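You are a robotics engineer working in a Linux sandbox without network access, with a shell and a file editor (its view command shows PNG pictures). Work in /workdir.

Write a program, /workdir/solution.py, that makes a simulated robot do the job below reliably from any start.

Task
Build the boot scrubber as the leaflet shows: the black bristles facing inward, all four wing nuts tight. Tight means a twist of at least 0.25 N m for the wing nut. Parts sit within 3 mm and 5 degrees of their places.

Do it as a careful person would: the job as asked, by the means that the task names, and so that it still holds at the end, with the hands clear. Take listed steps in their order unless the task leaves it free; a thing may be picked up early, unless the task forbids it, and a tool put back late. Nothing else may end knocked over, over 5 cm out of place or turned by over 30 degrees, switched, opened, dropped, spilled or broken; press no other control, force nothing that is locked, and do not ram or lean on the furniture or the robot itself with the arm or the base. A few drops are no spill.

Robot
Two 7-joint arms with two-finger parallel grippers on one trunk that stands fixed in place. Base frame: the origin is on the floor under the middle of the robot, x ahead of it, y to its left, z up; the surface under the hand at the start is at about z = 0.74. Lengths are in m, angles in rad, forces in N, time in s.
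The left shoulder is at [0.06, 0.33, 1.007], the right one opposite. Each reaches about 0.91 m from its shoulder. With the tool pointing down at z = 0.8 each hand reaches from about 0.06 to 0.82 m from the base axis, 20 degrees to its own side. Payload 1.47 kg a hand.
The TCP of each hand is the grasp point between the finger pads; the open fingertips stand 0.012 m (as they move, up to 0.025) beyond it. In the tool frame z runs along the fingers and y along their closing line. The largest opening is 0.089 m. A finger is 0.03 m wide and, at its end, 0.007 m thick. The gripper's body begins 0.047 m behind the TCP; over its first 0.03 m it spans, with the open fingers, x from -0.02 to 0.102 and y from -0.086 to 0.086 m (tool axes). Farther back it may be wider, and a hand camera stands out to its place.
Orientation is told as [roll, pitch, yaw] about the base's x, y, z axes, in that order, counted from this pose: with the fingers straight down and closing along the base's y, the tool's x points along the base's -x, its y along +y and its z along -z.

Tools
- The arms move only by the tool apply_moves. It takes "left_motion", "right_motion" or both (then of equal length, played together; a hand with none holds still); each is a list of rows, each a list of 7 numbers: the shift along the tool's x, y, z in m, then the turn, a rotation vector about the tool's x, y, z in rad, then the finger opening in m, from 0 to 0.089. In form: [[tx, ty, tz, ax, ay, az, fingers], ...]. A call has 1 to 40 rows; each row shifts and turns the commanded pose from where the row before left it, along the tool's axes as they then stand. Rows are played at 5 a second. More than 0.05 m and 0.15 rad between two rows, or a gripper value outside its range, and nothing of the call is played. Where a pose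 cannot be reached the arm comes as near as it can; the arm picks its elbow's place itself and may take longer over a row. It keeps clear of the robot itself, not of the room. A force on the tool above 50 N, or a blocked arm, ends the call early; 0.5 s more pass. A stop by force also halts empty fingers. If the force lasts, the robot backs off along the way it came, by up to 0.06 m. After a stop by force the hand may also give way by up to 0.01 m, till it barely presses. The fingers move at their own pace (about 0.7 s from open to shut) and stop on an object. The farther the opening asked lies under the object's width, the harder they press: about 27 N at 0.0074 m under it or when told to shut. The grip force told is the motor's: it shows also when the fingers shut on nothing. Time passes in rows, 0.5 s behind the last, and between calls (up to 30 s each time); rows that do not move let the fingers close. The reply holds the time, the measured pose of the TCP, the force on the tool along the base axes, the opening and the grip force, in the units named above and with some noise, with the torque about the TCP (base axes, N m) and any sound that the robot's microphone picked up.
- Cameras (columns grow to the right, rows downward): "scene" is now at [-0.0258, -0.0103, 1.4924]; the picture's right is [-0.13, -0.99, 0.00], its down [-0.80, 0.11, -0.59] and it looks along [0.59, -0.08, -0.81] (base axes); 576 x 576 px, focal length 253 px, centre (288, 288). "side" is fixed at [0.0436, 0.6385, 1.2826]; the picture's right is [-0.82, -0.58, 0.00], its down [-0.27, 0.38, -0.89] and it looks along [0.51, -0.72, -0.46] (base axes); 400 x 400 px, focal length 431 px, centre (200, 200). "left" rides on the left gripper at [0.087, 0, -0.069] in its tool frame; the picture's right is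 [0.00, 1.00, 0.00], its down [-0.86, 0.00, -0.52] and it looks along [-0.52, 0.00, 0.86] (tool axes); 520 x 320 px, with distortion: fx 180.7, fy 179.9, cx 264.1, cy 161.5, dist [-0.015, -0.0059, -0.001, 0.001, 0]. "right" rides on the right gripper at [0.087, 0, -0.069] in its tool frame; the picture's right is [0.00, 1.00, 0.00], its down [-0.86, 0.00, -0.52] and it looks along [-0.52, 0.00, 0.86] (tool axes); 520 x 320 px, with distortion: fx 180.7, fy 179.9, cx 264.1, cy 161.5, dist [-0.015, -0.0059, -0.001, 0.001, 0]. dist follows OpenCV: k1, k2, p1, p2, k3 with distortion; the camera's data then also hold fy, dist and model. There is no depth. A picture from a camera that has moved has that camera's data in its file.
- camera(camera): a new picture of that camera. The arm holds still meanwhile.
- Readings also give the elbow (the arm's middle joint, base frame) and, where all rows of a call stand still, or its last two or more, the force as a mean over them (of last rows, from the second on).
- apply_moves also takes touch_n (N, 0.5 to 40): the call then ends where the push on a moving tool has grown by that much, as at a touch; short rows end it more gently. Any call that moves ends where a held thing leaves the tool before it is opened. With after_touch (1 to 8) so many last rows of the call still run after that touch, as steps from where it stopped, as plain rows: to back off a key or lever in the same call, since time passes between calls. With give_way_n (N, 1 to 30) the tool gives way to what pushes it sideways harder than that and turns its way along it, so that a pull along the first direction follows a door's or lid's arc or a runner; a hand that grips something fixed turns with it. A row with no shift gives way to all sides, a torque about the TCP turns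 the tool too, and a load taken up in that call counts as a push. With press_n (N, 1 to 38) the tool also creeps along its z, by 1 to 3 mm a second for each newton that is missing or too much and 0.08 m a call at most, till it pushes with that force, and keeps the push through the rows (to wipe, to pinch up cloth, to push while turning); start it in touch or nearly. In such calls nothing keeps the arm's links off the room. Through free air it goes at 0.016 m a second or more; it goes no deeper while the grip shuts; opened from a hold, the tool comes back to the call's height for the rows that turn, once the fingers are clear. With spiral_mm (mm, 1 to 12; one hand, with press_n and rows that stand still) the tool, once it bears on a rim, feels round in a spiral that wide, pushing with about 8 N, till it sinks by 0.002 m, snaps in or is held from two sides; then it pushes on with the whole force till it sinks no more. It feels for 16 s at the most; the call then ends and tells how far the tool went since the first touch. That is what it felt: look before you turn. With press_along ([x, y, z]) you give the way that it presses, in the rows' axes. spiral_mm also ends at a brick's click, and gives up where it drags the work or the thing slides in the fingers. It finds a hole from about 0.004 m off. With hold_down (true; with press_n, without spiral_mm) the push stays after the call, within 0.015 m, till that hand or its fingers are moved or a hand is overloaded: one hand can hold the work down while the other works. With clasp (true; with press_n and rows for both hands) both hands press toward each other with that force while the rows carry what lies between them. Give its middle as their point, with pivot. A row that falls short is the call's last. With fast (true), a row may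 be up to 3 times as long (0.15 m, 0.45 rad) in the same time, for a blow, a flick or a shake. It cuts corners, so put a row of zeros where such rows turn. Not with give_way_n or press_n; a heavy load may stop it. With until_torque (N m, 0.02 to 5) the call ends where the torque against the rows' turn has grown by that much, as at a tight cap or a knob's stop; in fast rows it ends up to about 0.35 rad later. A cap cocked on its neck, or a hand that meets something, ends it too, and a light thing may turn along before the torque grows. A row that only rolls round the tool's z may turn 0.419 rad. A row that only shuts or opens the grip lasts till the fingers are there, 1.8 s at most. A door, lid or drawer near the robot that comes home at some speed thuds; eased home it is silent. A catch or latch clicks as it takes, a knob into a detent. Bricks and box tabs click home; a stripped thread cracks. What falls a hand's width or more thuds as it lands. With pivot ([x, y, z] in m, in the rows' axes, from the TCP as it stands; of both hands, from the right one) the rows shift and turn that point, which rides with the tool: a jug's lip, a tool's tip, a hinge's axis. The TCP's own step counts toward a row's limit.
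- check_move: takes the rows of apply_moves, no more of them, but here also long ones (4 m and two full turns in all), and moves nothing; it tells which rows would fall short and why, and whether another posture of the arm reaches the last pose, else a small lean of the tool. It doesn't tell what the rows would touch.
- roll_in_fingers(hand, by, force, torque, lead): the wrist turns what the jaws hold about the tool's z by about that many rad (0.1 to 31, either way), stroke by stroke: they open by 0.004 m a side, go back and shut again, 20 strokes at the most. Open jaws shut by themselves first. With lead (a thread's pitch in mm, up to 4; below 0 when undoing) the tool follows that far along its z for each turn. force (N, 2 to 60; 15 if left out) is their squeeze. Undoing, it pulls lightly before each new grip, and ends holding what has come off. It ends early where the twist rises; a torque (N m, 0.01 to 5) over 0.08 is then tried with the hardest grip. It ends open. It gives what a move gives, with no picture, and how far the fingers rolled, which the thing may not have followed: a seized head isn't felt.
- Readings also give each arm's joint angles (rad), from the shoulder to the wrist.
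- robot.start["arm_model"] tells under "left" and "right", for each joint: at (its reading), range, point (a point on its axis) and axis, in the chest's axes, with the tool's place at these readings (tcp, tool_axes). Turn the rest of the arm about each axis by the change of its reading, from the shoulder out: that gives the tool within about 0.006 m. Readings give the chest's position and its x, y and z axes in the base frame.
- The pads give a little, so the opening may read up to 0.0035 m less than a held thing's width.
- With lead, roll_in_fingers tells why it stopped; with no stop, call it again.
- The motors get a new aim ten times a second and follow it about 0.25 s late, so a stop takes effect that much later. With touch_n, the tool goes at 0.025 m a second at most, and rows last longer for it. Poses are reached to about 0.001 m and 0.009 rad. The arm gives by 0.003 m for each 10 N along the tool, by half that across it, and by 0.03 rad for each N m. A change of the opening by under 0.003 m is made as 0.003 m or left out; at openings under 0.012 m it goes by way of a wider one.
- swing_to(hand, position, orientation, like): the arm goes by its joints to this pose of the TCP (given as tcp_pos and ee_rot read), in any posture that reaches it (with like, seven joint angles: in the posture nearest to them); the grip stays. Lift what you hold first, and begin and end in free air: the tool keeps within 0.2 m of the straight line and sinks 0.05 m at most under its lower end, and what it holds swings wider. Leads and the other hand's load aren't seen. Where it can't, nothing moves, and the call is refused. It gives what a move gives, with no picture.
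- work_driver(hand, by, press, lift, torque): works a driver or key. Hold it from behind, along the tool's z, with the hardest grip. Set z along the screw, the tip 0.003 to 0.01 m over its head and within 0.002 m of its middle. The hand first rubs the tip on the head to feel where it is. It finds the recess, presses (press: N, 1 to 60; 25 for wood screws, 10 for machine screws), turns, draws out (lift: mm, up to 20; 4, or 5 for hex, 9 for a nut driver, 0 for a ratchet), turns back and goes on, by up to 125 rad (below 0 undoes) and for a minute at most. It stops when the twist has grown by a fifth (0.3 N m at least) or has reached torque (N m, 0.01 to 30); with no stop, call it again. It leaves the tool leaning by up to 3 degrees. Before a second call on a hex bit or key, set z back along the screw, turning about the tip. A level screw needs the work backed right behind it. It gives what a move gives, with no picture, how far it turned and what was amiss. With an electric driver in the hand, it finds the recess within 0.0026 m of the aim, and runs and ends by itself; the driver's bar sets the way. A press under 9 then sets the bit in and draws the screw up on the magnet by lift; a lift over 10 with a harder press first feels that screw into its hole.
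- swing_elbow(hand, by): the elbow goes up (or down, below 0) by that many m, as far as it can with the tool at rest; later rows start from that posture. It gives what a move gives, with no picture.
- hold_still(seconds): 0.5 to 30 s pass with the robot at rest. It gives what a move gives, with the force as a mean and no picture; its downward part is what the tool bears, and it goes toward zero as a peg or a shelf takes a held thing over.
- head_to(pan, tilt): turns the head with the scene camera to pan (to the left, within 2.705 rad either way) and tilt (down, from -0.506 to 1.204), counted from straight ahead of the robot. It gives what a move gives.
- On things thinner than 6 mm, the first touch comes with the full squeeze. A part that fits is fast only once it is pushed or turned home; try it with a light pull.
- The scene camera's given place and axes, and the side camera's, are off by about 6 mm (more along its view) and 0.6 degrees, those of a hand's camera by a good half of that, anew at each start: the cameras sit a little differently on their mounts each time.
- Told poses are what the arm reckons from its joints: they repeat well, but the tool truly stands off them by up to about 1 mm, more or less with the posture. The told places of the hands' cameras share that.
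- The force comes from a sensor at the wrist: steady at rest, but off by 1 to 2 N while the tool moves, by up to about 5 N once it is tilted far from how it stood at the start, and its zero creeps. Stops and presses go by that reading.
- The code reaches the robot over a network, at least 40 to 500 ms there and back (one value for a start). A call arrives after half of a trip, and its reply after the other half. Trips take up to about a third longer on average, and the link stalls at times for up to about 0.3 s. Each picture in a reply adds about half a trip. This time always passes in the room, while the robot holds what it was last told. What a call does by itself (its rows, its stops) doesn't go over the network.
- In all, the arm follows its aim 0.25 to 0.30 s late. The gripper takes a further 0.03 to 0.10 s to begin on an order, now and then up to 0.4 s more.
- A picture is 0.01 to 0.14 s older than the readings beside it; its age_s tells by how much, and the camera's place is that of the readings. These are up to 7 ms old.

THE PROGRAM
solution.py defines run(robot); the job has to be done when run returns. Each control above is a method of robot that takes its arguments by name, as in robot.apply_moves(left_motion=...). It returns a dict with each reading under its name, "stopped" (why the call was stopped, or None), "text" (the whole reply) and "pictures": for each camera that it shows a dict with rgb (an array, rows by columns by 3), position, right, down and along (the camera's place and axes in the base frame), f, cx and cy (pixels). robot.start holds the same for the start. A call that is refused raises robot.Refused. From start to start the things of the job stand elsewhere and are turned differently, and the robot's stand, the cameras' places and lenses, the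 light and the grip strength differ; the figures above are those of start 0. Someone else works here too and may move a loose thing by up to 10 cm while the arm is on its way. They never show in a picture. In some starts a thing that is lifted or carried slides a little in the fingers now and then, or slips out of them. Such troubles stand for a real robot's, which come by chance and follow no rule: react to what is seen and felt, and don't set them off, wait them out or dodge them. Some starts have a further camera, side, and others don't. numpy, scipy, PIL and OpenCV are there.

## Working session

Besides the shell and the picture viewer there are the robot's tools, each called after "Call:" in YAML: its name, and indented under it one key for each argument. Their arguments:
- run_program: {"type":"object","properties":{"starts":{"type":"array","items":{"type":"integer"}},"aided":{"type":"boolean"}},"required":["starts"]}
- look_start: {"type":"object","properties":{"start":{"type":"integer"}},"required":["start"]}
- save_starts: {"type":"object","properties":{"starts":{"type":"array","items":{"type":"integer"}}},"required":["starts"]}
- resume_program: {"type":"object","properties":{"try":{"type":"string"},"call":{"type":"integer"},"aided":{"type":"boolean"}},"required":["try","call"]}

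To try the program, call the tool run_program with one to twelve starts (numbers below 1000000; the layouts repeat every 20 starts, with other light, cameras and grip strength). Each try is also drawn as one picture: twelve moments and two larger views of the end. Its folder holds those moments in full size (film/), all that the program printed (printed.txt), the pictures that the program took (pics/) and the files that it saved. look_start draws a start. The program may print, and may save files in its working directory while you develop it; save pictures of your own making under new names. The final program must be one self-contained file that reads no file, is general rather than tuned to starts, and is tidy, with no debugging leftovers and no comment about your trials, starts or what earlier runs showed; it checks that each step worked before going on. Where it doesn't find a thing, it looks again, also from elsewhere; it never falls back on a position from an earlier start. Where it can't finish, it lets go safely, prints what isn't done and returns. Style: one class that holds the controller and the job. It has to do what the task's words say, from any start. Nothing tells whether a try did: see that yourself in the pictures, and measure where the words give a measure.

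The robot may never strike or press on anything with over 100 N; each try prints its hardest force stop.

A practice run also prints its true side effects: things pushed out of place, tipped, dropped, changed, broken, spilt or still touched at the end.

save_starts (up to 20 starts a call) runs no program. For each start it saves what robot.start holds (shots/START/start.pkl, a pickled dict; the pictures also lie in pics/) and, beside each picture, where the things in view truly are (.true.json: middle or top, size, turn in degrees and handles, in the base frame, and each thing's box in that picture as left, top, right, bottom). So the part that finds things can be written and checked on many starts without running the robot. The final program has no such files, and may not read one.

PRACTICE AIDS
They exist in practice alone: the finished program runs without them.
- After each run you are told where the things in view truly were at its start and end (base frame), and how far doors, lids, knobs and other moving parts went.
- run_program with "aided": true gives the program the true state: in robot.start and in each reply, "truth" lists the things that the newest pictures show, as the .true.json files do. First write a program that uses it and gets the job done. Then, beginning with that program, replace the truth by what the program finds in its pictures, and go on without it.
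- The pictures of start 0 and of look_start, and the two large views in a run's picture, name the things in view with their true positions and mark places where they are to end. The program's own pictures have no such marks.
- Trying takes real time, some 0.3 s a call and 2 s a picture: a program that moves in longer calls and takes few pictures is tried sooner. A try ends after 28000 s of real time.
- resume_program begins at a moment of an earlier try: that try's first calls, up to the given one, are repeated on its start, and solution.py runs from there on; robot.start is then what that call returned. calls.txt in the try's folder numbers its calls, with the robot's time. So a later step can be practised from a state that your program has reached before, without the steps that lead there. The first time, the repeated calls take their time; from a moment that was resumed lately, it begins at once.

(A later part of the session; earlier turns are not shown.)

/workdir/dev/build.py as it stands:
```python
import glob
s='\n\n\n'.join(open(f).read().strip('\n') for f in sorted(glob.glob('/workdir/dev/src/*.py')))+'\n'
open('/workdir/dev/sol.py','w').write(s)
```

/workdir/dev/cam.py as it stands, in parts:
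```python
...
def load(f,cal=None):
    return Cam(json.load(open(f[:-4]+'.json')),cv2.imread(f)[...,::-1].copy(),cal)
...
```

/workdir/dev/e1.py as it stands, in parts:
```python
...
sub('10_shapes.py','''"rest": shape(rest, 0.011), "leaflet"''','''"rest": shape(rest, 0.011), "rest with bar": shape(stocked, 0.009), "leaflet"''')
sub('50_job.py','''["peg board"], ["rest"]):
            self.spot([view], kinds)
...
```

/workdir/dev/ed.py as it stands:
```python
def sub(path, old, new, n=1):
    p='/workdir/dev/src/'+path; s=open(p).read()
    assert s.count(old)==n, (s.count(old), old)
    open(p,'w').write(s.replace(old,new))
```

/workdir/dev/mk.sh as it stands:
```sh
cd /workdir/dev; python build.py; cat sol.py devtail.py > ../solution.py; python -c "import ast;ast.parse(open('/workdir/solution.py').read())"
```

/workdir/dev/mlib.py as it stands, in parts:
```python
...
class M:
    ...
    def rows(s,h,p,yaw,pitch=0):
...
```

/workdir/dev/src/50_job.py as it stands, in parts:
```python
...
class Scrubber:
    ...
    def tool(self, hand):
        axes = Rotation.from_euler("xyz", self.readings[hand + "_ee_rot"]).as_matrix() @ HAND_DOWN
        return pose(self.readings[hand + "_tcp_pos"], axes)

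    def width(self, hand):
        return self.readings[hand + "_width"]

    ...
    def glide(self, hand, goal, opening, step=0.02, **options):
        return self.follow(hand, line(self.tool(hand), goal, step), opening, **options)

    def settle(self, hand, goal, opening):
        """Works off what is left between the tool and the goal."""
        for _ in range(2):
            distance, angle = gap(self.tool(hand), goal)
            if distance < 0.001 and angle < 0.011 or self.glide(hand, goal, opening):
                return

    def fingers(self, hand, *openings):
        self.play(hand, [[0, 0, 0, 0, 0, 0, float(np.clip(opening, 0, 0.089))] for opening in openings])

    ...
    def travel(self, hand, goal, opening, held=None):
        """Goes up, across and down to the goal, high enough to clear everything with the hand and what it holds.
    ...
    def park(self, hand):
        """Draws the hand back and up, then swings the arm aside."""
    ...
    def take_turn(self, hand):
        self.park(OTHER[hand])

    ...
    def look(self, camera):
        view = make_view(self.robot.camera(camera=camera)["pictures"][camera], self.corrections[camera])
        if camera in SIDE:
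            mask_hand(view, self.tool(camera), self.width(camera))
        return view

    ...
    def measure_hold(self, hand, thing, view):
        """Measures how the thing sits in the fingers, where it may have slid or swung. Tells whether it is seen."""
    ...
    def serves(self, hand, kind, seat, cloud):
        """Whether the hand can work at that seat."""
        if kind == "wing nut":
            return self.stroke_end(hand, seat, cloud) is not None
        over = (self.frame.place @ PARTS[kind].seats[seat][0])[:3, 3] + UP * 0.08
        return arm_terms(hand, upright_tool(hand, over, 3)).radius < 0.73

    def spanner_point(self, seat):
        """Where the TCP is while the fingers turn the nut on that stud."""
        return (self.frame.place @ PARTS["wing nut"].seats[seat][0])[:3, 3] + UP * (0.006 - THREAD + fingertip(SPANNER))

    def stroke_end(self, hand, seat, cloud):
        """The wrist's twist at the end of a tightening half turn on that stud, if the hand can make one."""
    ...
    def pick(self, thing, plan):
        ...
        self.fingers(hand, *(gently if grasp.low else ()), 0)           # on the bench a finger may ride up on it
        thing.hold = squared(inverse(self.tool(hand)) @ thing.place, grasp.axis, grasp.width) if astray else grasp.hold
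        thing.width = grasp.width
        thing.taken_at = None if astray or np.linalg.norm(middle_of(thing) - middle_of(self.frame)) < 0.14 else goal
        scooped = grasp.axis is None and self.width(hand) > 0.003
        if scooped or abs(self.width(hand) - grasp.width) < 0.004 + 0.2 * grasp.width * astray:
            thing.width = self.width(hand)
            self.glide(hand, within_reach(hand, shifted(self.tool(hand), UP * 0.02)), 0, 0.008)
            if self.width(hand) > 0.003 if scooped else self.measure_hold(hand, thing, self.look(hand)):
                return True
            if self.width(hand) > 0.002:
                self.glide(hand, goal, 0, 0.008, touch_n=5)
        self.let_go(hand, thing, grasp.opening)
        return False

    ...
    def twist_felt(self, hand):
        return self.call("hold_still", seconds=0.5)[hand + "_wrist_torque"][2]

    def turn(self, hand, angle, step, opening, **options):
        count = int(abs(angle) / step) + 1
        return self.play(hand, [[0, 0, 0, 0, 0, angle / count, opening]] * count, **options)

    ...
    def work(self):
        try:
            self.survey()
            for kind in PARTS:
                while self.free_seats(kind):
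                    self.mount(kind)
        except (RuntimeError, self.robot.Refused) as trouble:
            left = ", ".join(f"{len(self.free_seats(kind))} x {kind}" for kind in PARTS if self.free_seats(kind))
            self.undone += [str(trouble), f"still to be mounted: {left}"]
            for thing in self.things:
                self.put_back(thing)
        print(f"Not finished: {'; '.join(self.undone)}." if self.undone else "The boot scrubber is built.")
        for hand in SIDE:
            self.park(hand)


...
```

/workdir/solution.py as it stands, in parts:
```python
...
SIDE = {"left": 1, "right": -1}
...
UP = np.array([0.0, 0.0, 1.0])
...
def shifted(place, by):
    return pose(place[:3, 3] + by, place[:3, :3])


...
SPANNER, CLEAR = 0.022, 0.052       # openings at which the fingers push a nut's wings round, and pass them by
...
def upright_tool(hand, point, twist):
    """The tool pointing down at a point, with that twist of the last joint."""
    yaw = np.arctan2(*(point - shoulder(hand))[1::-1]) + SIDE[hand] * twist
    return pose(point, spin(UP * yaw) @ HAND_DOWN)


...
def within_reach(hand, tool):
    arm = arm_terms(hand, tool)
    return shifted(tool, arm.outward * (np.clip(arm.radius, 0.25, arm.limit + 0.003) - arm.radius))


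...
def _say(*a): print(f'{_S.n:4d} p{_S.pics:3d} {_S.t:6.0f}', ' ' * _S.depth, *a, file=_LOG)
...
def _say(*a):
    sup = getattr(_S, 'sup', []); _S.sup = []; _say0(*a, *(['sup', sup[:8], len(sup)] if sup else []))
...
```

```bash
cd /workdir/runs; for r in *_start10 *_start30 *_start50 *_start70 *_start90 *_start110 *_start130; do [ -f $r/log.txt ] && { echo == $r; grep "> pick wing nut\|pick = .* wing nut" $r/log.txt | grep -v "t0\.[0-9]>" | cut -c1-200; grep "> pick wing nut" $r/log.txt | grep "t[89][0-9]\.[0-9]> plan" | cut -c1-200; }; done 2>/dev/null | tail -40
```

```text
 576 p 97   1077   pick = True  wing nut<0.3348 -0.1850 0.7696 y91.7 t98.9> hold<0.0145 -0.0002 -0.0213 y-92.4 t86.8> cpu1.7
 567 p 95   1061   > pick wing nut<0.3365 -0.1851 0.7492 y90.8 t98.3> plan(right c4.3 seatNone ax0 w0.041 op0.055 gc0.5 <0.3551 -0.1853 0.7658 y0.8 t168.5> tw3.5 -> <0.3864 -0.1716 0.7678 y-25.7 t122.
== 018_start70
 171 p 54    377   > pick wing nut<0.3362 -0.1844 0.7508 y91.4 t101.4> plan(right c4.4 seatNone ax0 w0.038 op0.052 gc0.5 <0.3549 -0.1860 0.7672 y1.4 t168.5> tw3.5 -> <0.3981 -0.1902 0.7670 y65.5 t119.
 180 p 56    393   pick = True  wing nut<0.3382 -0.1851 0.7691 y88.5 t91.1> hold<0.0125 -0.0012 -0.0208 y-96.3 t79.9> cpu1.9
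== 022_start90
 534 p 87   1008   > pick wing nut<0.3372 -0.1853 0.7502 y90.1 t96.3> plan(right c4.2 seatNone ax0 w0.041 op0.055 gc0.5 <0.3559 -0.1856 0.7671 y0.1 t168.5> tw3.5 -> <0.3871 -0.1714 0.7683 y-26.4 t124.
 542 p 89   1023   pick = True  wing nut<0.3367 -0.1852 0.7702 y89.6 t95.8> hold<0.0156 0.0002 -0.0207 y-92.1 t84.9> cpu1.6
 534 p 87   1008   > pick wing nut<0.3372 -0.1853 0.7502 y90.1 t96.3> plan(right c4.2 seatNone ax0 w0.041 op0.055 gc0.5 <0.3559 -0.1856 0.7671 y0.1 t168.5> tw3.5 -> <0.3871 -0.1714 0.7683 y-26.4 t124.
== 023_start110
 232 p 63    479   > pick wing nut<0.2485 0.1236 0.7477 y-119.3 t87.1> plan(right c5.0 seatNone ax0 w0.041 op0.055 gc0.5 <0.2324 0.1328 0.7657 y150.7 t168.5> tw1.8 -> <0.4019 -0.0854 0.7699 y116.6 t13
 241 p 65    495   pick = True  wing nut<0.2481 0.1239 0.7683 y-119.7 t88.4> hold<0.0142 0.0000 -0.0221 y-87.7 t75.7> cpu1.5
 426 p109    846   > pick wing nut<0.5582 0.1480 0.7494 y-58.0 t94.9> plan(left c2.3 seatNone axNone w0.018 op0.052 gc1.5 <0.5495 0.1410 0.7657 y-170.5 t180.0> tw0.5 -> <0.5497 0.3266 0.7660 y9.5 t180
 435 p110    861   pick = True  wing nut<0.5577 0.1474 0.7493 y-56.7 t95.1> hold<0.0097 0.0055 -0.0163 y-67.5 t94.9> cpu0.1
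 442 p112    870   > pick wing nut<0.5637 0.1955 0.7448 y109.3 t102.0> plan(left c7.0 seatNone axNone w0.018 op0.048 gc2.2 <0.5667 0.1968 0.7599 y-160.7 t180.0> tw0.6 -> <0.5816 0.3272 0.7660 y19.3 t1
 444 p113    878   pick = False  wing nut<0.5637 0.1955 0.7448 y109.3 t102.0> cpu0.1
 449 p115    886   > pick wing nut<0.5647 0.1950 0.7519 y111.8 t122.5> plan(left c7.0 seatNone axNone w0.018 op0.048 gc2.2 <0.5665 0.1955 0.7646 y-158.2 t180.0> tw0.6 -> <0.5815 0.3276 0.7660 y21.8 t1
 456 p116    901   pick = True  wing nut<0.5625 0.1942 0.7543 y109.5 t122.6> hold<-0.0018 0.0001 -0.0127 y90.0 t122.5> cpu0.1
 467 p118    930   > pick wing nut<0.5833 0.3283 0.7518 y-68.7 t121.0> plan(left c1.5 seatNone axNone w0.018 op0.055 gc0.8 <0.5749 0.3250 0.7649 y21.3 t180.0> tw3.5 -> <0.5250 0.3750 0.7660 y21.3 t180
 474 p119    947   pick = True  wing nut<0.5838 0.3284 0.7531 y-69.2 t121.0> hold<-0.0090 -0.0000 -0.0131 y90.0 t121.0> cpu0.1
 484 p121    963   > pick wing nut<0.5331 0.3780 0.7531 y-69.1 t125.0> plan(left c0.9 seatNone axNone w0.018 op0.055 gc0.7 <0.5251 0.3749 0.7654 y20.9 t180.0> tw3.4 -> <0.5750 0.3250 0.7660 y20.9 t180
 491 p122    976   pick = True  wing nut<0.5337 0.3785 0.7538 y-68.7 t125.0> hold<-0.0086 -0.0000 -0.0122 y90.0 t125.0> cpu0.0
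 501 p124    996   > pick wing nut<0.5820 0.3278 0.7526 y-69.0 t122.6> plan(left c1.5 seatNone axNone w0.018 op0.055 gc0.8 <0.5738 0.3245 0.7653 y21.0 t180.0> tw3.5 -> <0.5250 0.3750 0.7660 y21.0 t180
 508 p125   1012   pick = True  wing nut<0.5828 0.3286 0.7536 y-68.9 t122.6> hold<-0.0088 -0.0001 -0.0127 y90.0 t122.6> cpu0.1
 518 p127   1029   > pick wing nut<0.5323 0.3772 0.7521 y-69.5 t124.1> plan(left c0.9 seatNone axNone w0.018 op0.055 gc0.7 <0.5241 0.3742 0.7643 y20.5 t180.0> tw3.4 -> <0.4750 0.4250 0.7660 y20.5 t180
 527 p128   1044   pick = True  wing nut<0.5333 0.3773 0.7534 y-69.4 t124.0> hold<-0.0087 0.0001 -0.0123 y90.0 t124.1> cpu0.1
 537 p130   1061   > pick wing nut<0.4825 0.4284 0.7522 y-68.7 t124.2> plan(left c0.9 seatNone axNone w0.018 op0.055 gc0.7 <0.4745 0.4252 0.7646 y21.3 t180.0> tw3.3 -> <0.4250 0.4750 0.7660 y21.3 t180
 544 p131   1073   pick = True  wing nut<0.4835 0.4288 0.7539 y-69.0 t124.2> hold<-0.0087 -0.0001 -0.0124 y90.0 t124.2> cpu0.1
 554 p133   1089   > pick wing nut<0.4312 0.4772 0.7525 y-68.9 t124.6> plan(left c0.9 seatNone axNone w0.018 op0.055 gc0.7 <0.4232 0.4741 0.7649 y21.1 t180.0> tw3.1 -> <0.4750 0.4250 0.7660 y21.1 t180
 561 p134   1103   pick = True  wing nut<0.4323 0.4775 0.7541 y-68.3 t124.5> hold<-0.0086 0.0000 -0.0124 y90.0 t124.6> cpu0.1
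 571 p136   1120   > pick wing nut<0.4814 0.4280 0.7522 y-69.0 t124.4> plan(left c0.9 seatNone axNone w0.018 op0.055 gc0.7 <0.4733 0.4250 0.7645 y21.0 t180.0> tw3.3 -> <0.4250 0.3750 0.7660 y21.0 t180
 578 p137   1133   pick = True  wing nut<0.4829 0.4286 0.7544 y-69.2 t124.4> hold<-0.0086 0.0001 -0.0122 y90.0 t124.4> cpu0.1
 585 p139   1143   > pick wing nut<0.4838 0.4312 0.7490 y-70.6 t95.4> plan(left c5.2 seatNone ax0 w0.041 op0.055 gc0.5 <0.4663 0.4247 0.7661 y-160.6 t168.5> tw0.1 -> <0.4790 0.4376 0.7684 y-94.2 t125.
 593 p141   1158   pick = True  wing nut<0.4844 0.4295 0.7695 y-71.0 t95.2> hold<0.0147 -0.0001 -0.0205 y-87.5 t83.9> cpu1.4
 654 p160   1293   > pick wing nut<0.3370 -0.1845 0.7494 y89.4 t93.3> plan(right c4.1 seatNone ax0 w0.041 op0.055 gc0.5 <0.3557 -0.1849 0.7669 y-0.6 t168.5> tw3.5 -> <0.3876 -0.1724 0.7688 y-26.0 t127
 662 p162   1307   pick = True  wing nut<0.3380 -0.1857 0.7700 y91.5 t93.6> hold<0.0150 0.0001 -0.0208 y-92.6 t81.8> cpu0.2
 232 p 63    479   > pick wing nut<0.2485 0.1236 0.7477 y-119.3 t87.1> plan(right c5.0 seatNone ax0 w0.041 op0.055 gc0.5 <0.2324 0.1328 0.7657 y150.7 t168.5> tw1.8 -> <0.4019 -0.0854 0.7699 y116.6 t13
 426 p109    846   > pick wing nut<0.5582 0.1480 0.7494 y-58.0 t94.9> plan(left c2.3 seatNone axNone w0.018 op0.052 gc1.5 <0.5495 0.1410 0.7657 y-170.5 t180.0> tw0.5 -> <0.5497 0.3266 0.7660 y9.5 t180
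 585 p139   1143   > pick wing nut<0.4838 0.4312 0.7490 y-70.6 t95.4> plan(left c5.2 seatNone ax0 w0.041 op0.055 gc0.5 <0.4663 0.4247 0.7661 y-160.6 t168.5> tw0.1 -> <0.4790 0.4376 0.7684 y-94.2 t125.
 654 p160   1293   > pick wing nut<0.3370 -0.1845 0.7494 y89.4 t93.3> plan(right c4.1 seatNone ax0 w0.041 op0.055 gc0.5 <0.3557 -0.1849 0.7669 y-0.6 t168.5> tw3.5 -> <0.3876 -0.1724 0.7688 y-26.0 t127
```

```bash
cd /workdir/dev; cat x8.py | head -50; echo ------; cat mkres.py; python - <<'E'
import pickle
st,rec,cases=pickle.load(open('/workdir/runs/024_start139/rec.pkl','rb'))
for n,k,r in rec[::-1]:
    if isinstance(r,dict) and r.get('truth'):
        print(n,[o for o in r['truth'] if o['name']=='wing nut'][:1]); break
E
```

```text
class _Done(Exception): pass
def _TEST(job):
    job.survey()
    for kind in list(PARTS)[:3]:
        while job.free_seats(kind): job.mount(kind)
    rng=np.random.default_rng(int(abs(job.frame.place[0,3])*1e6)); S=Record(n=0,last=None,lost=0)
    def ins(thing,plan):
        if S.last is not None:
            _say('RESULT',S.n,'recovered' if thing is S.last else 'OTHER'); S.lost+=thing is not S.last
        if S.n>=9 or S.lost>=3: raise _Done()
        hand=plan.hand; S.n+=1; S.last=thing
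        while True:
            u=rng.random(); sx,sy=rng.choice([-1,1],2)
            if u<0.25: p=(rng.uniform(-0.14,0.11),sy*rng.uniform(0.14,0.165),0.15)
            elif u<0.5: p=(-0.0125+sx*rng.uniform(0.115,0.14),rng.uniform(-0.15,0.15),0.15)
            elif u<0.85: p=(sx*0.065+rng.normal()*0.006,sy*0.105+rng.normal()*0.008,0.165)
            else: p=(rng.uniform(-0.08,0.08),rng.uniform(-0.08,0.08),0.16)
            tool=upright_tool(hand,carry(job.frame.place,np.array(p)),rng.uniform(1,5))
            if strain(hand,tool)<2 and inside_bench(job.bench,tool[:3,3])>0.04 and crowding(tool,0.07,job.cloud(thing))<0.5: break
        job.travel(hand,tool,0,thing)
        if job.still_held(hand,thing): job.fingers(hand,0.07); job.fingers(hand,0); job.still_held(hand,thing)
        _say('DROP',S.n,np.round(np.array(p)*1e3))
        return False
    job.insert=ins
    def searches(kind):
        job.spot([job.look_at_bench()],[kind]*2); yield
    job.searches=searches
    for k in range(4):
        try: job.mount('wing nut')
        except _Done: break
        except RuntimeError as e:
            _say('FAILED',e)
            if 'no loose' in str(e): break
    for t in job.things: job.put_back(t)
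    for h in SIDE: job.park(h)
------
# mkres.py RUN KIND INDEX: prints a tail that restores the beliefs at that mount call
import sys,pickle,base64
from cases import *
run,kind,k=sys.argv[1],sys.argv[2],int(sys.argv[3])
st,rec,cs=load(run)
c=[c for c in cs if c['name']=='mount' and c['args'][0]==kind][k]
print('call',c['n'],file=sys.stderr)
print('_STATE=%r'%base64.b64encode(pickle.dumps((c['things'],c['bench'],c['corr'],c['read']))).decode())
print('''
def _restore(job):
    import base64
    job.things,job.bench,job.corrections,read=_pk.loads(base64.b64decode(_STATE)); job.readings={**read,**job.readings}
    job.frame=next(t for t in job.things if t.kind=='frame'); job.frame_sure=True
''')
swing_to [{'name': 'wing nut', 'centre': [0.461, -0.115, 0.843], 'size': [0.041, 0.018, 0.021], 'yaw': -138.0, 'tilt': 0, 'foot_top_z': [0.832, 0.853]}]
```

```bash
cd /workdir/dev; cp -r src src_v8; python - <<'E'
from ed import sub
sub('50_job.py','''            if self.width(hand) > 0.003 if scooped else self.measure_hold(hand, thing, self.look(hand)):
                return True
''','''            if self.width(hand) > 0.003 if scooped else self.measure_hold(hand, thing, self.look(hand)):
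                return True
            if thing.kind == "wing nut" and plan.seat is None and abs(self.width(hand) - grasp.width) < 0.002:
                return True                                             # to set it down, its width tells enough
''')
sub('50_job.py','except (RuntimeError, self.robot.Refused) as trouble:','except (RuntimeError, ValueError, self.robot.Refused) as trouble:')
E
cat > x10.py <<'E'

def _TEST(job):
    job.work()
    for thing in [t for t in job.things if t.kind=='wing nut' and t.seat is not None]:
        cloud=job.cloud(thing); hand=next(h for h in (thing.hand,*SIDE) if h and job.serves(h,thing.kind,thing.seat,cloud))
        end=job.stroke_end(hand,thing.seat,cloud); point=job.spanner_point(thing.seat)
        level=upright_tool(hand,point,end)
        left=(np.arctan2(*thing.place[1::-1,0])-np.arctan2(*level[1::-1,0]))%np.pi
        if left<0.6: left=np.pi+min(left,0.15)
        start=upright_tool(hand,point,end+SIDE[hand]*left)
        def yaw():
            job.look(hand); o=min((o for o in _S.truth if o['name']=='wing nut'),key=lambda o:np.linalg.norm(point-o['centre'])); return o['yaw'],o['centre'][2]
        job.take_turn(hand); job.travel(hand,shifted(start,UP*0.03),CLEAR); y0=yaw()
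        job.glide(hand,start,CLEAR,0.008,touch_n=5); job.settle(hand,start,CLEAR); zero=job.twist_felt(hand)
        job.fingers(hand,SPANNER); tw=0
        for k in range(70):
            job.turn(hand,0.02 if tw>0.04 else 0.04,0.05,SPANNER); tw=job.twist_felt(hand)-zero
            if tw>0.3: break
        job.fingers(hand,CLEAR); job.glide(hand,within_reach(hand,shifted(job.tool(hand),UP*0.03)),CLEAR)
        print('seat',thing.seat,'retwist %.2f'%tw,'steps',k,'yaw,z before',y0,'after',yaw())
    for h in SIDE: job.park(h)
E
sh mk.sh; cat x10.py >> ../solution.py; python unused.py
```

```text
unused method __init__
unused top run
unused fields []
long []
```

Call:
run_program:
  starts: [130,132]
  aided: true

```text
start 130: the program ran to its end; ended at 1569 s after 849 calls; force stops 0; side effects: none; picture: runs/027_start130/film.png
truly, at the start (base frame, m): scrubber frame middle [0.394, 0.133, 0.794], turned -89.0 degrees; sole brush middle [0.45, 0.328, 0.761], turned -94.0 degrees; side brush middle [0.502, 0.421, 0.76], turned -92.0 degrees; sole brush middle [0.438, -0.056, 0.761], turned -89.0 degrees; side brush middle [0.405, -0.263, 0.76], turned -2.0 degrees; mud bar middle [0.304, 0.443, 0.766], turned -89.0 degrees; wing nut middle [0.253, 0.022, 0.751], turned 86.0 degrees; wing nut middle [0.347, -0.185, 0.749], turned -90.0 degrees; wing nut middle [0.259, -0.184, 0.751], turned -164.0 degrees; wing nut middle [0.52, -0.28, 0.751], turned 94.0 degrees; peg board middle [0.305, -0.2, 0.748], turned -89.0 degrees; slotted rest middle [0.304, 0.443, 0.748], turned -89.0 degrees; scrubber leaflet middle [0.678, 0.027, 0.873], turned -95.0 degrees
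truly, at the end (base frame, m): scrubber frame middle [0.394, 0.133, 0.794], turned -90.0 degrees; sole brush middle [0.406, 0.164, 0.773], turned -89.0 degrees; side brush middle [0.406, 0.225, 0.812], turned -90.0 degrees; sole brush middle [0.408, 0.102, 0.773], turned -89.0 degrees; side brush middle [0.408, 0.042, 0.812], turned 90.0 degrees; mud bar middle [0.297, 0.132, 0.774], turned -90.0 degrees; wing nut middle [0.343, 0.028, 0.843], turned 59.0 degrees; wing nut middle [0.471, 0.239, 0.843], turned 29.0 degrees; wing nut middle [0.341, 0.238, 0.843], turned -148.0 degrees; wing nut middle [0.473, 0.029, 0.843], turned 92.0 degrees; slotted rest middle [0.304, 0.443, 0.748], turned -89.0 degrees; peg board middle [0.305, -0.2, 0.748], turned -89.0 degrees
The boot scrubber is built.
seat 0 retwist 0.65 steps 9 yaw,z before (60.0, 0.843) after (59.0, 0.843)
seat 2 retwist 0.43 steps 17 yaw,z before (96.0, 0.843) after (92.0, 0.843)
seat 1 retwist 0.59 steps 15 yaw,z before (-147.0, 0.843) after (-148.0, 0.843)
seat 3 retwist 0.70 steps 18 yaw,z before (35.0, 0.843) after (29.0, 0.843)

start 132: the program ran to its end; ended at 1357 s after 770 calls; force stops 0; side effects: none; picture: runs/027_start132/film.png
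truly, at the start (base frame, m): scrubber frame middle [0.479, -0.041, 0.794], turned -180.0 degrees; sole brush middle [0.518, 0.17, 0.761], turned 122.0 degrees; side brush middle [0.459, 0.335, 0.76], turned -54.0 degrees; sole brush middle [0.539, -0.211, 0.761], turned 98.0 degrees; side brush middle [0.501, -0.422, 0.76], turned -27.0 degrees; mud bar middle [0.365, 0.16, 0.766], turned -98.0 degrees; wing nut middle [0.346, -0.488, 0.751], turned 7.0 degrees; wing nut middle [0.378, -0.528, 0.751], turned 3.0 degrees; wing nut middle [0.509, -0.284, 0.751], turned 4.0 degrees; wing nut middle [0.312, -0.378, 0.759], turned -34.0 degrees; slotted rest middle [0.365, 0.16, 0.748], turned -98.0 degrees; scrubber leaflet middle [0.749, -0.065, 0.873], turned -92.0 degrees; peg board middle [0.293, -0.33, 0.748], turned -82.0 degrees
truly, at the end (base frame, m): scrubber frame middle [0.479, -0.041, 0.794], turned -180.0 degrees; sole brush middle [0.448, -0.054, 0.773], turned -180.0 degrees; side brush middle [0.571, -0.054, 0.812], turned -180.0 degrees; sole brush middle [0.51, -0.053, 0.773], turned -180.0 degrees; side brush middle [0.388, -0.055, 0.812], turned 0.0 degrees; mud bar middle [0.479, 0.056, 0.774], turned 180.0 degrees; wing nut middle [0.374, -0.119, 0.843], turned 34.0 degrees; wing nut middle [0.374, 0.011, 0.843], turned 61.0 degrees; wing nut middle [0.584, -0.118, 0.843], turned 3.0 degrees; wing nut middle [0.584, 0.012, 0.843], turned -26.0 degrees; peg board middle [0.293, -0.33, 0.748], turned -82.0 degrees
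The boot scrubber is built.
seat 2 retwist 0.67 steps 19 yaw,z before (41.0, 0.843) after (34.0, 0.843)
seat 3 retwist 0.60 steps 15 yaw,z before (5.0, 0.843) after (3.0, 0.843)
seat 1 retwist 0.56 steps 7 yaw,z before (-25.0, 0.843) after (-26.0, 0.843)
seat 0 retwist 0.56 steps 15 yaw,z before (63.0, 0.843) after (61.0, 0.843)
```

```bash
cd /workdir/dev; cat > t_tw.py <<'E'
import pickle,sys,numpy as np
for run in sys.argv[1:]:
    st,rec,cases=pickle.load(open(f'/workdir/runs/{run}/rec.pkl','rb'))
    seq=[];hand=None
    for i,(n,k,r) in enumerate(rec):
        if n=='apply_moves': hand='left' if 'left_motion' in k else 'right'; rows=k[hand+'_motion']
        if n=='hold_still': seq.append((round(np.degrees(r[hand+'_ee_rot'][2]),1),r[hand+'_wrist_torque'][2],round(r[hand+'_width']*1e3,1))); pos=r[hand+'_tcp_pos']
        elif n=='apply_moves' and rows[-1][6]>0.03 and len(seq)>0:
            print(run,i,hand,pos,' '.join(f'{a}:{b}({w})' for a,b,w in seq[-9:]),'| open',r[hand+'_wrist_torque'][2]); seq=[]
E
python t_tw.py 027_start130 027_start132; grep "tighten =" ../runs/027_*/log.txt | cut -c1-170
```

```text
027_start130 297 left [0.3431, 0.0278, 0.8624] 43.6:-0.01(23.6) 41.2:-0.01(23.6) 38.7:0.0(21.6) 36.9:0.06(22.8) 34.5:0.06(22.4) 33.4:-0.02(22.0) 29.9:0.17(24.0) 29.2:0.0(22.8) 26.4:0.61(24.4) | open 0.0
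027_start130 413 right [0.4726, 0.0277, 0.8629] -98.4:0.01(22.0) -100.7:-0.01(22.4) -103.0:0.01(22.0) -105.3:0.07(22.8) -107.6:-0.01(21.6) -109.8:0.06(22.8) -112.1:0.01(22.0) -114.5:0.07(22.8) -115.5:0.8(21.6) | open 0.0
027_start130 536 left [0.3414, 0.2381, 0.8625] -163.0:0.12(23.2) -165.5:0.08(22.8) -167.9:-0.01(24.4) -169.9:0.06(22.4) -172.4:0.01(22.0) -174.5:0.05(22.8) -176.6:-0.02(31.6) -178.8:0.42(23.6) -179.2:0.94(23.2) | open -0.01
027_start130 673 left [0.4716, 0.2395, 0.8632] -159.4:-0.01(22.0) -161.5:0.03(22.4) -163.9:0.02(22.4) -166.3:0.02(22.4) -168.6:-0.01(22.0) -170.7:0.02(22.4) -173.3:0.01(22.4) -175.2:0.04(22.4) -176.9:0.51(22.4) | open -0.01
027_start130 708 left [0.343, 0.0276, 0.863] -138.2:-0.01(21.6) -140.6:0.0(21.6) -143.1:0.0(21.6) -145.1:-0.01(21.6) -147.5:-0.01(21.6) -149.9:0.01(22.0) -151.7:0.11(23.2) -152.0:-0.01(22.8) -154.6:0.64(24.0) | open -0.01
027_start130 755 right [0.4725, 0.0293, 0.8635] -107.5:0.0(21.6) -109.9:0.0(21.6) -111.9:0.0(21.6) -114.4:0.01(21.6) -116.6:0.12(23.2) -117.5:-0.01(31.6) -119.8:0.21(24.0) -120.2:0.28(23.6) -120.9:0.43(24.0) | open 0.0
027_start130 798 left [0.3412, 0.238, 0.8625] -165.1:-0.01(22.0) -167.3:-0.01(22.0) -169.8:-0.01(22.0) -172.2:-0.01(22.0) -174.2:-0.01(22.0) -176.8:0.0(22.0) -178.9:0.07(23.2) -179.4:-0.02(30.4) 178.6:0.59(24.0) | open -0.01
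027_start130 844 left [0.4715, 0.2391, 0.8633] -170.8:0.0(21.6) -173.3:0.0(21.6) -175.3:0.01(22.0) -177.5:0.09(23.2) -178.7:0.08(23.2) -179.3:-0.02(31.6) 178.5:-0.01(31.2) 176.1:-0.01(28.4) 174.8:0.69(24.4) | open 0.0
027_start132 273 right [0.5844, -0.118, 0.8626] 170.9:0.0(21.6) 169.0:0.06(22.4) 166.6:0.05(22.4) 164.4:0.11(22.9) 161.8:0.01(21.1) 159.6:0.11(22.9) 157.1:0.03(22.4) 155.0:0.1(22.9) 153.8:0.82(22.4) | open 0.01
027_start132 379 right [0.374, -0.119, 0.8622] -155.1:0.0(21.6) -157.3:0.02(22.0) -159.4:0.12(23.1) -161.9:0.02(22.0) -164.2:0.03(22.9) -166.4:0.0(21.1) -168.6:0.06(22.0) -170.7:0.21(23.5) -172.4:0.62(23.5) | open 0.0
027_start132 487 right [0.3736, 0.0112, 0.863] -131.8:0.03(22.0) -133.9:0.04(22.4) -136.2:0.04(22.9) -138.7:0.0(21.1) -140.6:0.07(22.4) -143.3:0.02(22.4) -145.3:0.07(22.9) -147.5:0.01(24.0) -149.8:0.48(23.5) | open 0.01
027_start132 605 right [0.5835, 0.012, 0.8625] 141.7:0.13(23.1) 139.3:0.03(22.0) 137.2:0.04(22.4) 134.9:0.05(22.9) 132.4:0.0(21.1) 130.2:0.1(22.9) 127.5:0.02(22.4) 125.4:0.08(22.9) 124.2:0.86(22.4) | open 0.01
027_start132 659 right [0.3742, -0.1191, 0.8623] -167.0:0.0(22.0) -169.3:0.01(22.0) -171.6:0.05(22.4) -172.4:0.1(22.9) -173.9:0.08(23.1) -174.8:0.1(22.9) -176.0:0.18(23.5) -177.0:-0.01(31.9) -178.4:0.67(23.5) | open 0.0
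027_start132 699 right [0.5843, -0.118, 0.8636] 166.8:0.0(22.4) 164.8:0.0(22.4) 162.1:0.01(22.4) 160.0:0.01(22.4) 157.7:0.01(22.4) 155.4:0.02(22.4) 153.4:0.0(24.9) 151.2:0.3(24.0) 150.7:0.6(23.5) | open 0.0
027_start132 725 right [0.5834, 0.012, 0.8625] -42.7:0.01(51.7) -45.0:0.0(21.6) -47.3:0.0(21.6) -49.6:0.01(21.6) -51.8:0.0(21.6) -54.3:0.0(21.6) -56.5:0.09(23.1) -57.3:0.16(23.5) -57.6:0.57(22.9) | open 0.0
027_start132 765 right [0.3737, 0.011, 0.8628] -135.1:0.0(22.0) -137.7:0.01(22.0) -140.0:0.0(22.0) -142.3:0.01(22.0) -144.4:0.01(22.0) -146.7:0.02(22.0) -148.7:0.06(22.9) -149.6:0.0(31.7) -151.7:0.57(23.5) | open 0.0
../runs/027_start130/log.txt: 299 p 62    616    tighten = 0.6100  wing nut<0.3432 0.0278 0.8315 y56.9 t0.2> cpu0.2
../runs/027_start130/log.txt: 415 p 72    834    tighten = 0.8100  wing nut<0.4730 0.0273 0.8319 y-85.5 t0.1> cpu0.2
../runs/027_start130/log.txt: 538 p 82   1059    tighten = 0.9500  wing nut<0.3417 0.2381 0.8316 y-149.1 t0.3> cpu0.2
../runs/027_start130/log.txt: 675 p 96   1342    tighten = 0.5200  wing nut<0.4718 0.2399 0.8327 y-146.5 t0.2> cpu0.2
../runs/027_start132/log.txt: 275 p 60    567    tighten = 0.8100  wing nut<0.5844 -0.1182 0.8317 y-175.7 t0.2> cpu0.2
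../runs/027_start132/log.txt: 381 p 70    754    tighten = 0.6200  wing nut<0.3742 -0.1191 0.8313 y-141.9 t0.2> cpu0.2
../runs/027_start132/log.txt: 489 p 80    953    tighten = 0.4800  wing nut<0.3737 0.0111 0.8321 y-118.3 t0.2> cpu0.2
../runs/027_start132/log.txt: 607 p 90   1158    tighten = 0.8600  wing nut<0.5834 0.0119 0.8315 y154.6 t0.2> cpu0.2
```

```bash
cd /workdir/dev; cat > x11.py <<'E'

def _TEST(job):
    job.work()
    for thing in [t for t in job.things if t.kind=='wing nut' and t.seat is not None]:
        cloud=job.cloud(thing); hand=next(h for h in (thing.hand,*SIDE) if h and job.serves(h,thing.kind,thing.seat,cloud))
        end=job.stroke_end(hand,thing.seat,cloud); point=job.spanner_point(thing.seat)
        def yaw():
            job.look(hand); o=min((o for o in _S.truth if o['name']=='wing nut'),key=lambda o:np.linalg.norm(point-o['centre'])); return o['yaw']
        job.take_turn(hand); level=upright_tool(hand,point,end+SIDE[hand]*1.5); job.travel(hand,shifted(level,UP*0.03),0.056); y0=yaw()
        d=(np.radians(y0)+np.pi/2-np.arctan2(*level[1::-1,0])+np.pi/2)%np.pi-np.pi/2
        start=upright_tool(hand,point-UP*0.003,end+SIDE[hand]*(1.5+d))
        job.travel(hand,shifted(start,UP*0.03),0.056); job.glide(hand,start,0.056,0.008,touch_n=5); job.settle(hand,start,0.056); zero=job.twist_felt(hand)
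        job.fingers(hand,0); out=[]; a0=job.readings[hand+'_ee_rot'][2]
        def ang(): return np.degrees((job.readings[hand+'_ee_rot'][2]-a0+np.pi)%(2*np.pi)-np.pi)
        for k in range(25):
            job.turn(hand,0.01,0.05,0); tw=job.twist_felt(hand)-zero; out.append('%.1f:%.2f'%(ang(),tw))
            if tw>0.3: break
        _say('RE seat',thing.seat,'w',job.width(hand),'yaw',y0,'->',yaw(),' '.join(out)); out=[]
        for k in range(36):
            job.turn(hand,-0.015 if k<24 else -0.04,0.05,0); tw=job.twist_felt(hand)-zero; out.append('%.1f:%.2f'%(ang(),tw)+(' [%d]'%yaw() if k%6==5 else ''))
        _say('RE undo',' '.join(out))
        job.fingers(hand,0.056); job.glide(hand,within_reach(hand,shifted(job.tool(hand),UP*0.03)),0.056)
    for h in SIDE: job.park(h)
E
sh mk.sh; cat x11.py >> ../solution.py
```

```text
(no output)
```

Call:
run_program:
  starts: [132,128]
  aided: true

```text
start 132: the program ran to its end; ended at 1723 s after 1107 calls; force stops 0; side effects: none; picture: runs/028_start132/film.png
truly, at the start (base frame, m): scrubber frame middle [0.479, -0.041, 0.794], turned -180.0 degrees; sole brush middle [0.518, 0.17, 0.761], turned 122.0 degrees; side brush middle [0.459, 0.335, 0.76], turned -54.0 degrees; sole brush middle [0.539, -0.211, 0.761], turned 98.0 degrees; side brush middle [0.501, -0.422, 0.76], turned -27.0 degrees; mud bar middle [0.365, 0.16, 0.766], turned -98.0 degrees; wing nut middle [0.346, -0.488, 0.751], turned 7.0 degrees; wing nut middle [0.378, -0.528, 0.751], turned 3.0 degrees; wing nut middle [0.509, -0.284, 0.751], turned 4.0 degrees; wing nut middle [0.312, -0.378, 0.759], turned -34.0 degrees; slotted rest middle [0.365, 0.16, 0.748], turned -98.0 degrees; scrubber leaflet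 middle [0.749, -0.065, 0.873], turned -92.0 degrees; peg board middle [0.293, -0.33, 0.748], turned -82.0 degrees
truly, at the end (base frame, m): scrubber frame middle [0.479, -0.041, 0.794], turned -180.0 degrees; sole brush middle [0.448, -0.054, 0.773], turned -180.0 degrees; side brush middle [0.57, -0.053, 0.812], turned -180.0 degrees; sole brush middle [0.511, -0.053, 0.773], turned -180.0 degrees; side brush middle [0.387, -0.055, 0.812], turned 0.0 degrees; mud bar middle [0.478, 0.056, 0.774], turned -180.0 degrees; wing nut middle [0.374, -0.12, 0.843], turned 45.0 degrees; wing nut middle [0.374, 0.01, 0.843], turned 71.0 degrees; wing nut middle [0.584, -0.118, 0.843], turned 14.0 degrees; wing nut middle [0.584, 0.012, 0.843], turned -19.0 degrees; peg board middle [0.293, -0.33, 0.748], turned -82.0 degrees
The boot scrubber is built.

start 128: the program ran to its end; ended at 1645 s after 1094 calls; force stops 0; side effects: none; picture: runs/028_start128/film.png
truly, at the start (base frame, m): scrubber frame middle [0.423, 0.005, 0.794], turned 173.0 degrees; sole brush middle [0.453, 0.194, 0.761], turned -85.0 degrees; side brush middle [0.503, 0.362, 0.76], turned 30.0 degrees; sole brush middle [0.477, -0.187, 0.761], turned -94.0 degrees; side brush middle [0.411, -0.392, 0.76], turned -8.0 degrees; mud bar middle [0.296, 0.286, 0.766], turned -80.0 degrees; wing nut middle [0.333, -0.45, 0.751], turned -177.0 degrees; wing nut middle [0.513, -0.264, 0.751], turned 51.0 degrees; wing nut middle [0.256, -0.472, 0.751], turned -84.0 degrees; wing nut middle [0.291, -0.203, 0.759], turned -20.0 degrees; peg board middle [0.294, -0.284, 0.748], turned -76.0 degrees; scrubber leaflet middle [0.699, -0.008, 0.873], turned -92.0 degrees
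truly, at the end (base frame, m): scrubber frame middle [0.423, 0.005, 0.794], turned 173.0 degrees; sole brush middle [0.39, -0.004, 0.773], turned 173.0 degrees; side brush middle [0.332, 0.003, 0.812], turned -7.0 degrees; sole brush middle [0.453, -0.011, 0.773], turned -7.0 degrees; side brush middle [0.512, -0.019, 0.812], turned 173.0 degrees; mud bar middle [0.436, 0.102, 0.774], turned 172.0 degrees; wing nut middle [0.309, -0.059, 0.843], turned -118.0 degrees; wing nut middle [0.518, -0.086, 0.843], turned 62.0 degrees; wing nut middle [0.534, 0.043, 0.843], turned -21.0 degrees; wing nut middle [0.326, 0.07, 0.843], turned 2.0 degrees; slotted rest middle [0.3, 0.286, 0.748], turned -81.0 degrees; peg board middle [0.296, -0.284, 0.748], turned -77.0 degrees
The boot scrubber is built.
```

```bash
cd /workdir/runs; grep "RE \|tighten =" 028_*/log.txt | cut -c1-700
```

```text
028_start128/log.txt: 272 p 60    543    tighten = 0.8400  wing nut<0.5181 -0.0875 0.8315 y-125.9 t0.4> cpu0.2
028_start128/log.txt: 386 p 70    756    tighten = 0.5500  wing nut<0.3112 -0.0588 0.8323 y-128.4 t0.3> cpu0.2
028_start128/log.txt: 490 p 80    946    tighten = 0.5300  wing nut<0.5355 0.0412 0.8323 y153.6 t0.4> cpu0.2
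028_start128/log.txt: 603 p 90   1155    tighten = 0.5600  wing nut<0.3267 0.0690 0.8320 y174.6 t0.2> cpu0.2
028_start128/log.txt: 667 p 94   1232  RE seat 2 w 0.0407 yaw -125.0 -> -125.0 -0.3:0.05 -0.6:0.19 -1.3:0.17 -2.0:0.19 -2.2:0.23 -2.9:0.14 -3.7:0.11 -4.3:0.28 -4.5:0.24 -5.2:0.21 -5.9:0.11 -6.4:0.20 -7.3:0.19 -7.6:0.06 -8.2:0.22 -8.6:0.14 -9.4:0.17 -9.9:0.15 -10.4:-0.01 -11.4:0.00 -11.9:0.09 -12.3:0.08 -12.7:0.01 -13.6:0.03 -14.1:0.02
028_start128/log.txt: 745 p100   1302  RE undo -13.8:-0.22 -12.9:-0.15 -12.1:-0.27 -11.4:-0.12 -10.5:-0.23 -9.4:-0.08 [-123] -8.7:-0.21 -7.7:-0.14 -6.8:-0.12 -6.0:-0.20 -5.1:-0.16 -4.2:-0.10 [-121] -3.3:-0.05 -2.5:-0.15 -1.5:-0.06 -0.5:0.01 0.3:0.02 1.3:-0.03 [-120] 1.7:-0.01 2.6:-0.05 3.6:-0.16 4.4:-0.17 5.4:-0.11 6.3:-0.22 [-119] 8.6:-0.21 10.8:-0.24 12.8:-0.04 15.6:0.06 17.6:-0.03 20.2:-0.01 [-118] 22.5:0.07 24.7:0.09 27.1:0.16 29.6:0.14 32.0:0.21 34.2:0.28 [-118]
028_start128/log.txt: 768 p102   1330  RE seat 1 w 0.0407 yaw -25.0 -> -26.0 -0.2:0.20 -0.8:0.14 -1.5:0.17 -2.1:0.16 -2.9:0.30 -3.1:0.31
028_start128/log.txt: 846 p108   1400  RE undo -2.8:-0.22 -2.1:-0.06 -1.4:-0.21 -0.6:-0.04 0.2:-0.12 1.1:-0.18 [-24] 2.0:-0.25 2.8:-0.25 3.7:-0.30 4.6:-0.23 5.4:-0.08 6.3:-0.30 [-22] 7.0:-0.25 8.0:-0.06 9.0:-0.12 9.8:-0.12 10.5:-0.20 11.4:-0.10 [-20] 12.5:-0.07 13.4:-0.07 14.3:-0.20 15.2:0.09 16.1:-0.02 17.1:-0.04 [-19] 19.1:0.03 21.5:-0.03 23.8:0.06 26.1:0.07 28.6:0.07 30.8:0.30 [-19] 33.5:0.19 35.6:0.22 38.1:0.28 40.2:0.41 42.7:0.38 45.0:0.43 [-21]
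028_start128/log.txt: 905 p110   1464  RE seat 3 w 0.0407 yaw 56.0 -> 55.0 -0.5:0.24 -0.7:0.22 -1.3:0.24 -2.1:0.10 -2.5:0.21 -3.0:0.25 -3.7:0.23 -4.0:0.23 -4.8:0.25 -5.3:0.28 -6.0:0.13 -6.4:0.13 -7.1:0.09 -7.4:0.13 -8.1:0.09 -8.4:0.06 -9.3:0.16 -10.3:0.01 -10.7:0.12 -11.2:0.03 -11.7:0.07 -12.3:0.02 -13.1:-0.02 -13.5:0.00 -14.2:-0.06
028_start128/log.txt: 983 p116   1535  RE undo -13.8:-0.10 -12.8:-0.19 -12.0:-0.24 -11.2:-0.20 -10.5:-0.26 -9.5:-0.10 [57] -8.4:-0.11 -7.6:-0.10 -6.7:-0.07 -5.8:-0.04 -4.9:-0.05 -4.1:-0.05 [59] -3.2:-0.05 -2.3:-0.02 -1.6:-0.17 -0.6:0.00 0.3:-0.14 1.0:-0.13 [60] 1.8:-0.08 2.8:-0.04 3.6:-0.15 4.5:-0.02 5.3:-0.29 6.1:-0.18 [61] 8.3:-0.26 10.6:-0.27 12.9:-0.14 15.5:0.01 17.6:-0.03 20.1:0.02 [62] 22.2:0.15 24.9:0.10 27.2:0.07 29.5:0.15 31.9:0.27 34.3:0.22 [62]
028_start128/log.txt:1012 p118   1568  RE seat 0 w 0.0411 yaw -3.0 -> -4.0 -0.2:0.20 -0.8:0.23 -1.3:0.21 -1.9:0.18 -2.5:0.19 -3.1:0.17 -3.7:0.18 -4.4:0.27 -5.0:0.21 -5.6:0.34
028_start128/log.txt:1090 p124   1637  RE undo -5.3:-0.06 -4.4:-0.04 -3.6:-0.16 -2.7:-0.20 -1.8:-0.19 -1.1:-0.25 [-3] -0.1:-0.15 0.6:-0.20 1.4:-0.26 2.4:-0.17 3.3:-0.24 4.2:-0.15 [-1] 4.9:-0.20 5.8:-0.24 6.6:-0.23 7.5:-0.24 8.4:-0.31 9.2:-0.20 [1] 10.3:-0.22 11.0:-0.18 11.8:-0.17 12.9:-0.18 13.7:-0.17 14.5:-0.12 [3] 16.8:-0.16 19.1:-0.09 21.5:-0.04 23.9:-0.02 26.2:0.00 28.6:0.04 [3] 31.1:0.17 33.5:0.19 35.6:0.23 38.0:0.24 40.8:0.29 43.0:0.34 [2]
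028_start132/log.txt: 278 p 61    584    tighten = 0.5900  wing nut<0.5847 -0.1177 0.8323 y-172.0 t0.1> cpu0.2
028_start132/log.txt: 380 p 71    781    tighten = 0.5400  wing nut<0.3748 -0.1193 0.8317 y-141.7 t0.3> cpu0.2
028_start132/log.txt: 485 p 81    974    tighten = 0.5500  wing nut<0.3738 0.0107 0.8313 y-115.6 t0.3> cpu0.2
028_start132/log.txt: 592 p 91   1166    tighten = 0.6000  wing nut<0.5835 0.0122 0.8317 y157.0 t0.3> cpu0.2
028_start132/log.txt: 656 p 95   1247  RE seat 2 w 0.0405 yaw 38.0 -> 38.0 -0.3:0.05 -0.7:0.14 -1.5:0.19 -1.8:0.16 -2.6:0.21 -2.9:0.13 -3.7:0.14 -4.0:0.08 -4.7:0.13 -5.5:0.11 -5.9:0.10 -6.7:0.17 -7.0:0.15 -7.8:0.15 -8.3:0.16 -8.8:0.08 -9.2:0.17 -10.2:0.04 -10.6:0.13 -11.1:0.07 -11.8:0.03 -12.2:-0.01 -13.1:-0.05 -13.6:-0.02 -14.2:0.01
028_start132/log.txt: 734 p101   1323  RE undo -13.6:-0.22 -12.9:-0.08 -12.1:-0.23 -11.1:-0.16 -10.3:-0.22 -9.6:-0.21 [40] -8.7:-0.23 -7.7:-0.12 -6.9:-0.18 -6.0:-0.07 -5.2:-0.06 -4.1:-0.14 [42] -3.2:-0.07 -2.4:-0.04 -1.5:-0.02 -0.6:-0.10 0.4:-0.07 1.0:-0.12 [43] 2.0:0.01 2.9:-0.03 3.8:0.00 4.4:-0.06 5.3:-0.14 6.2:-0.05 [44] 8.3:-0.06 10.8:-0.22 13.2:-0.11 15.5:0.00 17.8:0.04 20.1:0.03 [45] 22.3:0.01 24.7:0.17 27.2:0.05 29.4:0.17 31.9:0.28 34.4:0.35 [44]
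028_start132/log.txt: 794 p103   1392  RE seat 3 w 0.0407 yaw 8.0 -> 8.0 -0.4:0.17 -0.7:0.03 -1.2:0.21 -2.0:0.10 -2.3:0.08 -3.0:0.14 -3.3:0.21 -4.1:0.13 -4.8:0.22 -5.1:0.12 -5.9:0.12 -6.5:0.12 -7.0:0.18 -7.5:0.13 -8.4:0.02 -8.8:0.05 -9.4:0.11 -10.0:0.06 -10.5:-0.02 -11.2:0.15 -11.7:-0.04 -12.2:-0.05 -12.9:-0.02 -13.5:-0.07 -14.2:-0.09
028_start132/log.txt: 872 p109   1469  RE undo -13.5:-0.11 -12.8:-0.15 -12.1:-0.11 -11.0:-0.05 -10.2:-0.11 -9.3:-0.19 [10] -8.5:-0.13 -7.6:-0.21 -6.7:-0.14 -5.9:-0.09 -5.1:-0.09 -4.0:-0.16 [11] -3.1:-0.07 -2.2:-0.03 -1.2:-0.01 -0.6:-0.14 0.4:-0.03 1.3:-0.04 [12] 2.2:-0.14 2.8:-0.06 3.7:-0.13 4.5:-0.14 5.4:-0.10 6.3:-0.14 [13] 8.5:-0.09 10.8:-0.18 13.2:-0.05 15.5:-0.02 17.9:0.00 20.0:0.02 [14] 22.5:0.03 25.0:0.07 27.3:0.14 29.7:0.08 32.0:0.17 34.2:0.21 [14]
028_start132/log.txt: 888 p111   1492  RE seat 1 w 0.0407 yaw -20.0 -> -20.0 -0.2:0.25 -0.8:0.18 -1.4:0.31
028_start132/log.txt: 966 p117   1569  RE undo -1.1:-0.07 -0.3:0.03 0.4:-0.18 1.2:-0.14 2.2:-0.27 3.0:-0.24 [-19] 3.8:-0.18 4.8:-0.05 5.5:-0.06 6.7:-0.03 7.6:-0.04 8.4:-0.09 [-17] 9.2:-0.22 10.1:-0.02 11.0:0.03 11.9:0.00 12.9:-0.13 13.4:-0.05 [-17] 14.4:-0.07 15.4:0.11 16.1:0.01 17.2:-0.10 17.9:-0.09 19.0:0.00 [-16] 21.1:0.18 23.4:0.06 25.7:0.07 28.6:0.20 30.8:0.16 32.8:0.18 [-17] 35.2:0.23 37.8:0.36 40.3:0.33 42.5:0.34 44.6:0.42 47.2:0.44 [-19]
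028_start132/log.txt:1025 p119   1638  RE seat 0 w 0.0407 yaw 66.0 -> 65.0 -0.3:0.18 -0.8:0.11 -1.3:0.19 -2.1:0.11 -2.4:0.11 -3.2:0.24 -3.5:0.22 -4.3:0.08 -4.7:0.17 -5.4:0.13 -5.8:0.19 -6.8:0.09 -7.2:0.04 -7.7:0.15 -8.3:0.10 -8.8:0.04 -9.4:0.03 -9.9:0.08 -10.9:0.06 -11.4:0.01 -12.0:-0.01 -12.5:-0.04 -13.0:-0.03 -13.6:-0.05 -14.2:-0.10
028_start132/log.txt:1103 p125   1714  RE undo -13.5:-0.15 -12.8:-0.14 -12.0:-0.12 -11.2:-0.12 -10.4:-0.09 -9.4:-0.13 [67] -8.6:-0.21 -7.8:-0.18 -6.9:-0.15 -6.1:-0.08 -5.1:-0.13 -4.2:-0.06 [69] -3.3:-0.06 -2.4:-0.03 -1.4:-0.03 -0.4:-0.09 0.2:-0.03 1.2:-0.11 [70] 1.8:-0.01 2.7:-0.01 3.7:-0.02 4.5:-0.06 5.5:-0.02 6.3:-0.04 [71] 8.4:-0.07 10.9:-0.15 13.0:-0.02 15.5:-0.09 17.7:-0.08 20.1:-0.07 [72] 22.2:-0.02 25.0:0.18 27.3:0.08 29.8:0.20 32.0:0.16 34.3:0.17 [71]
```

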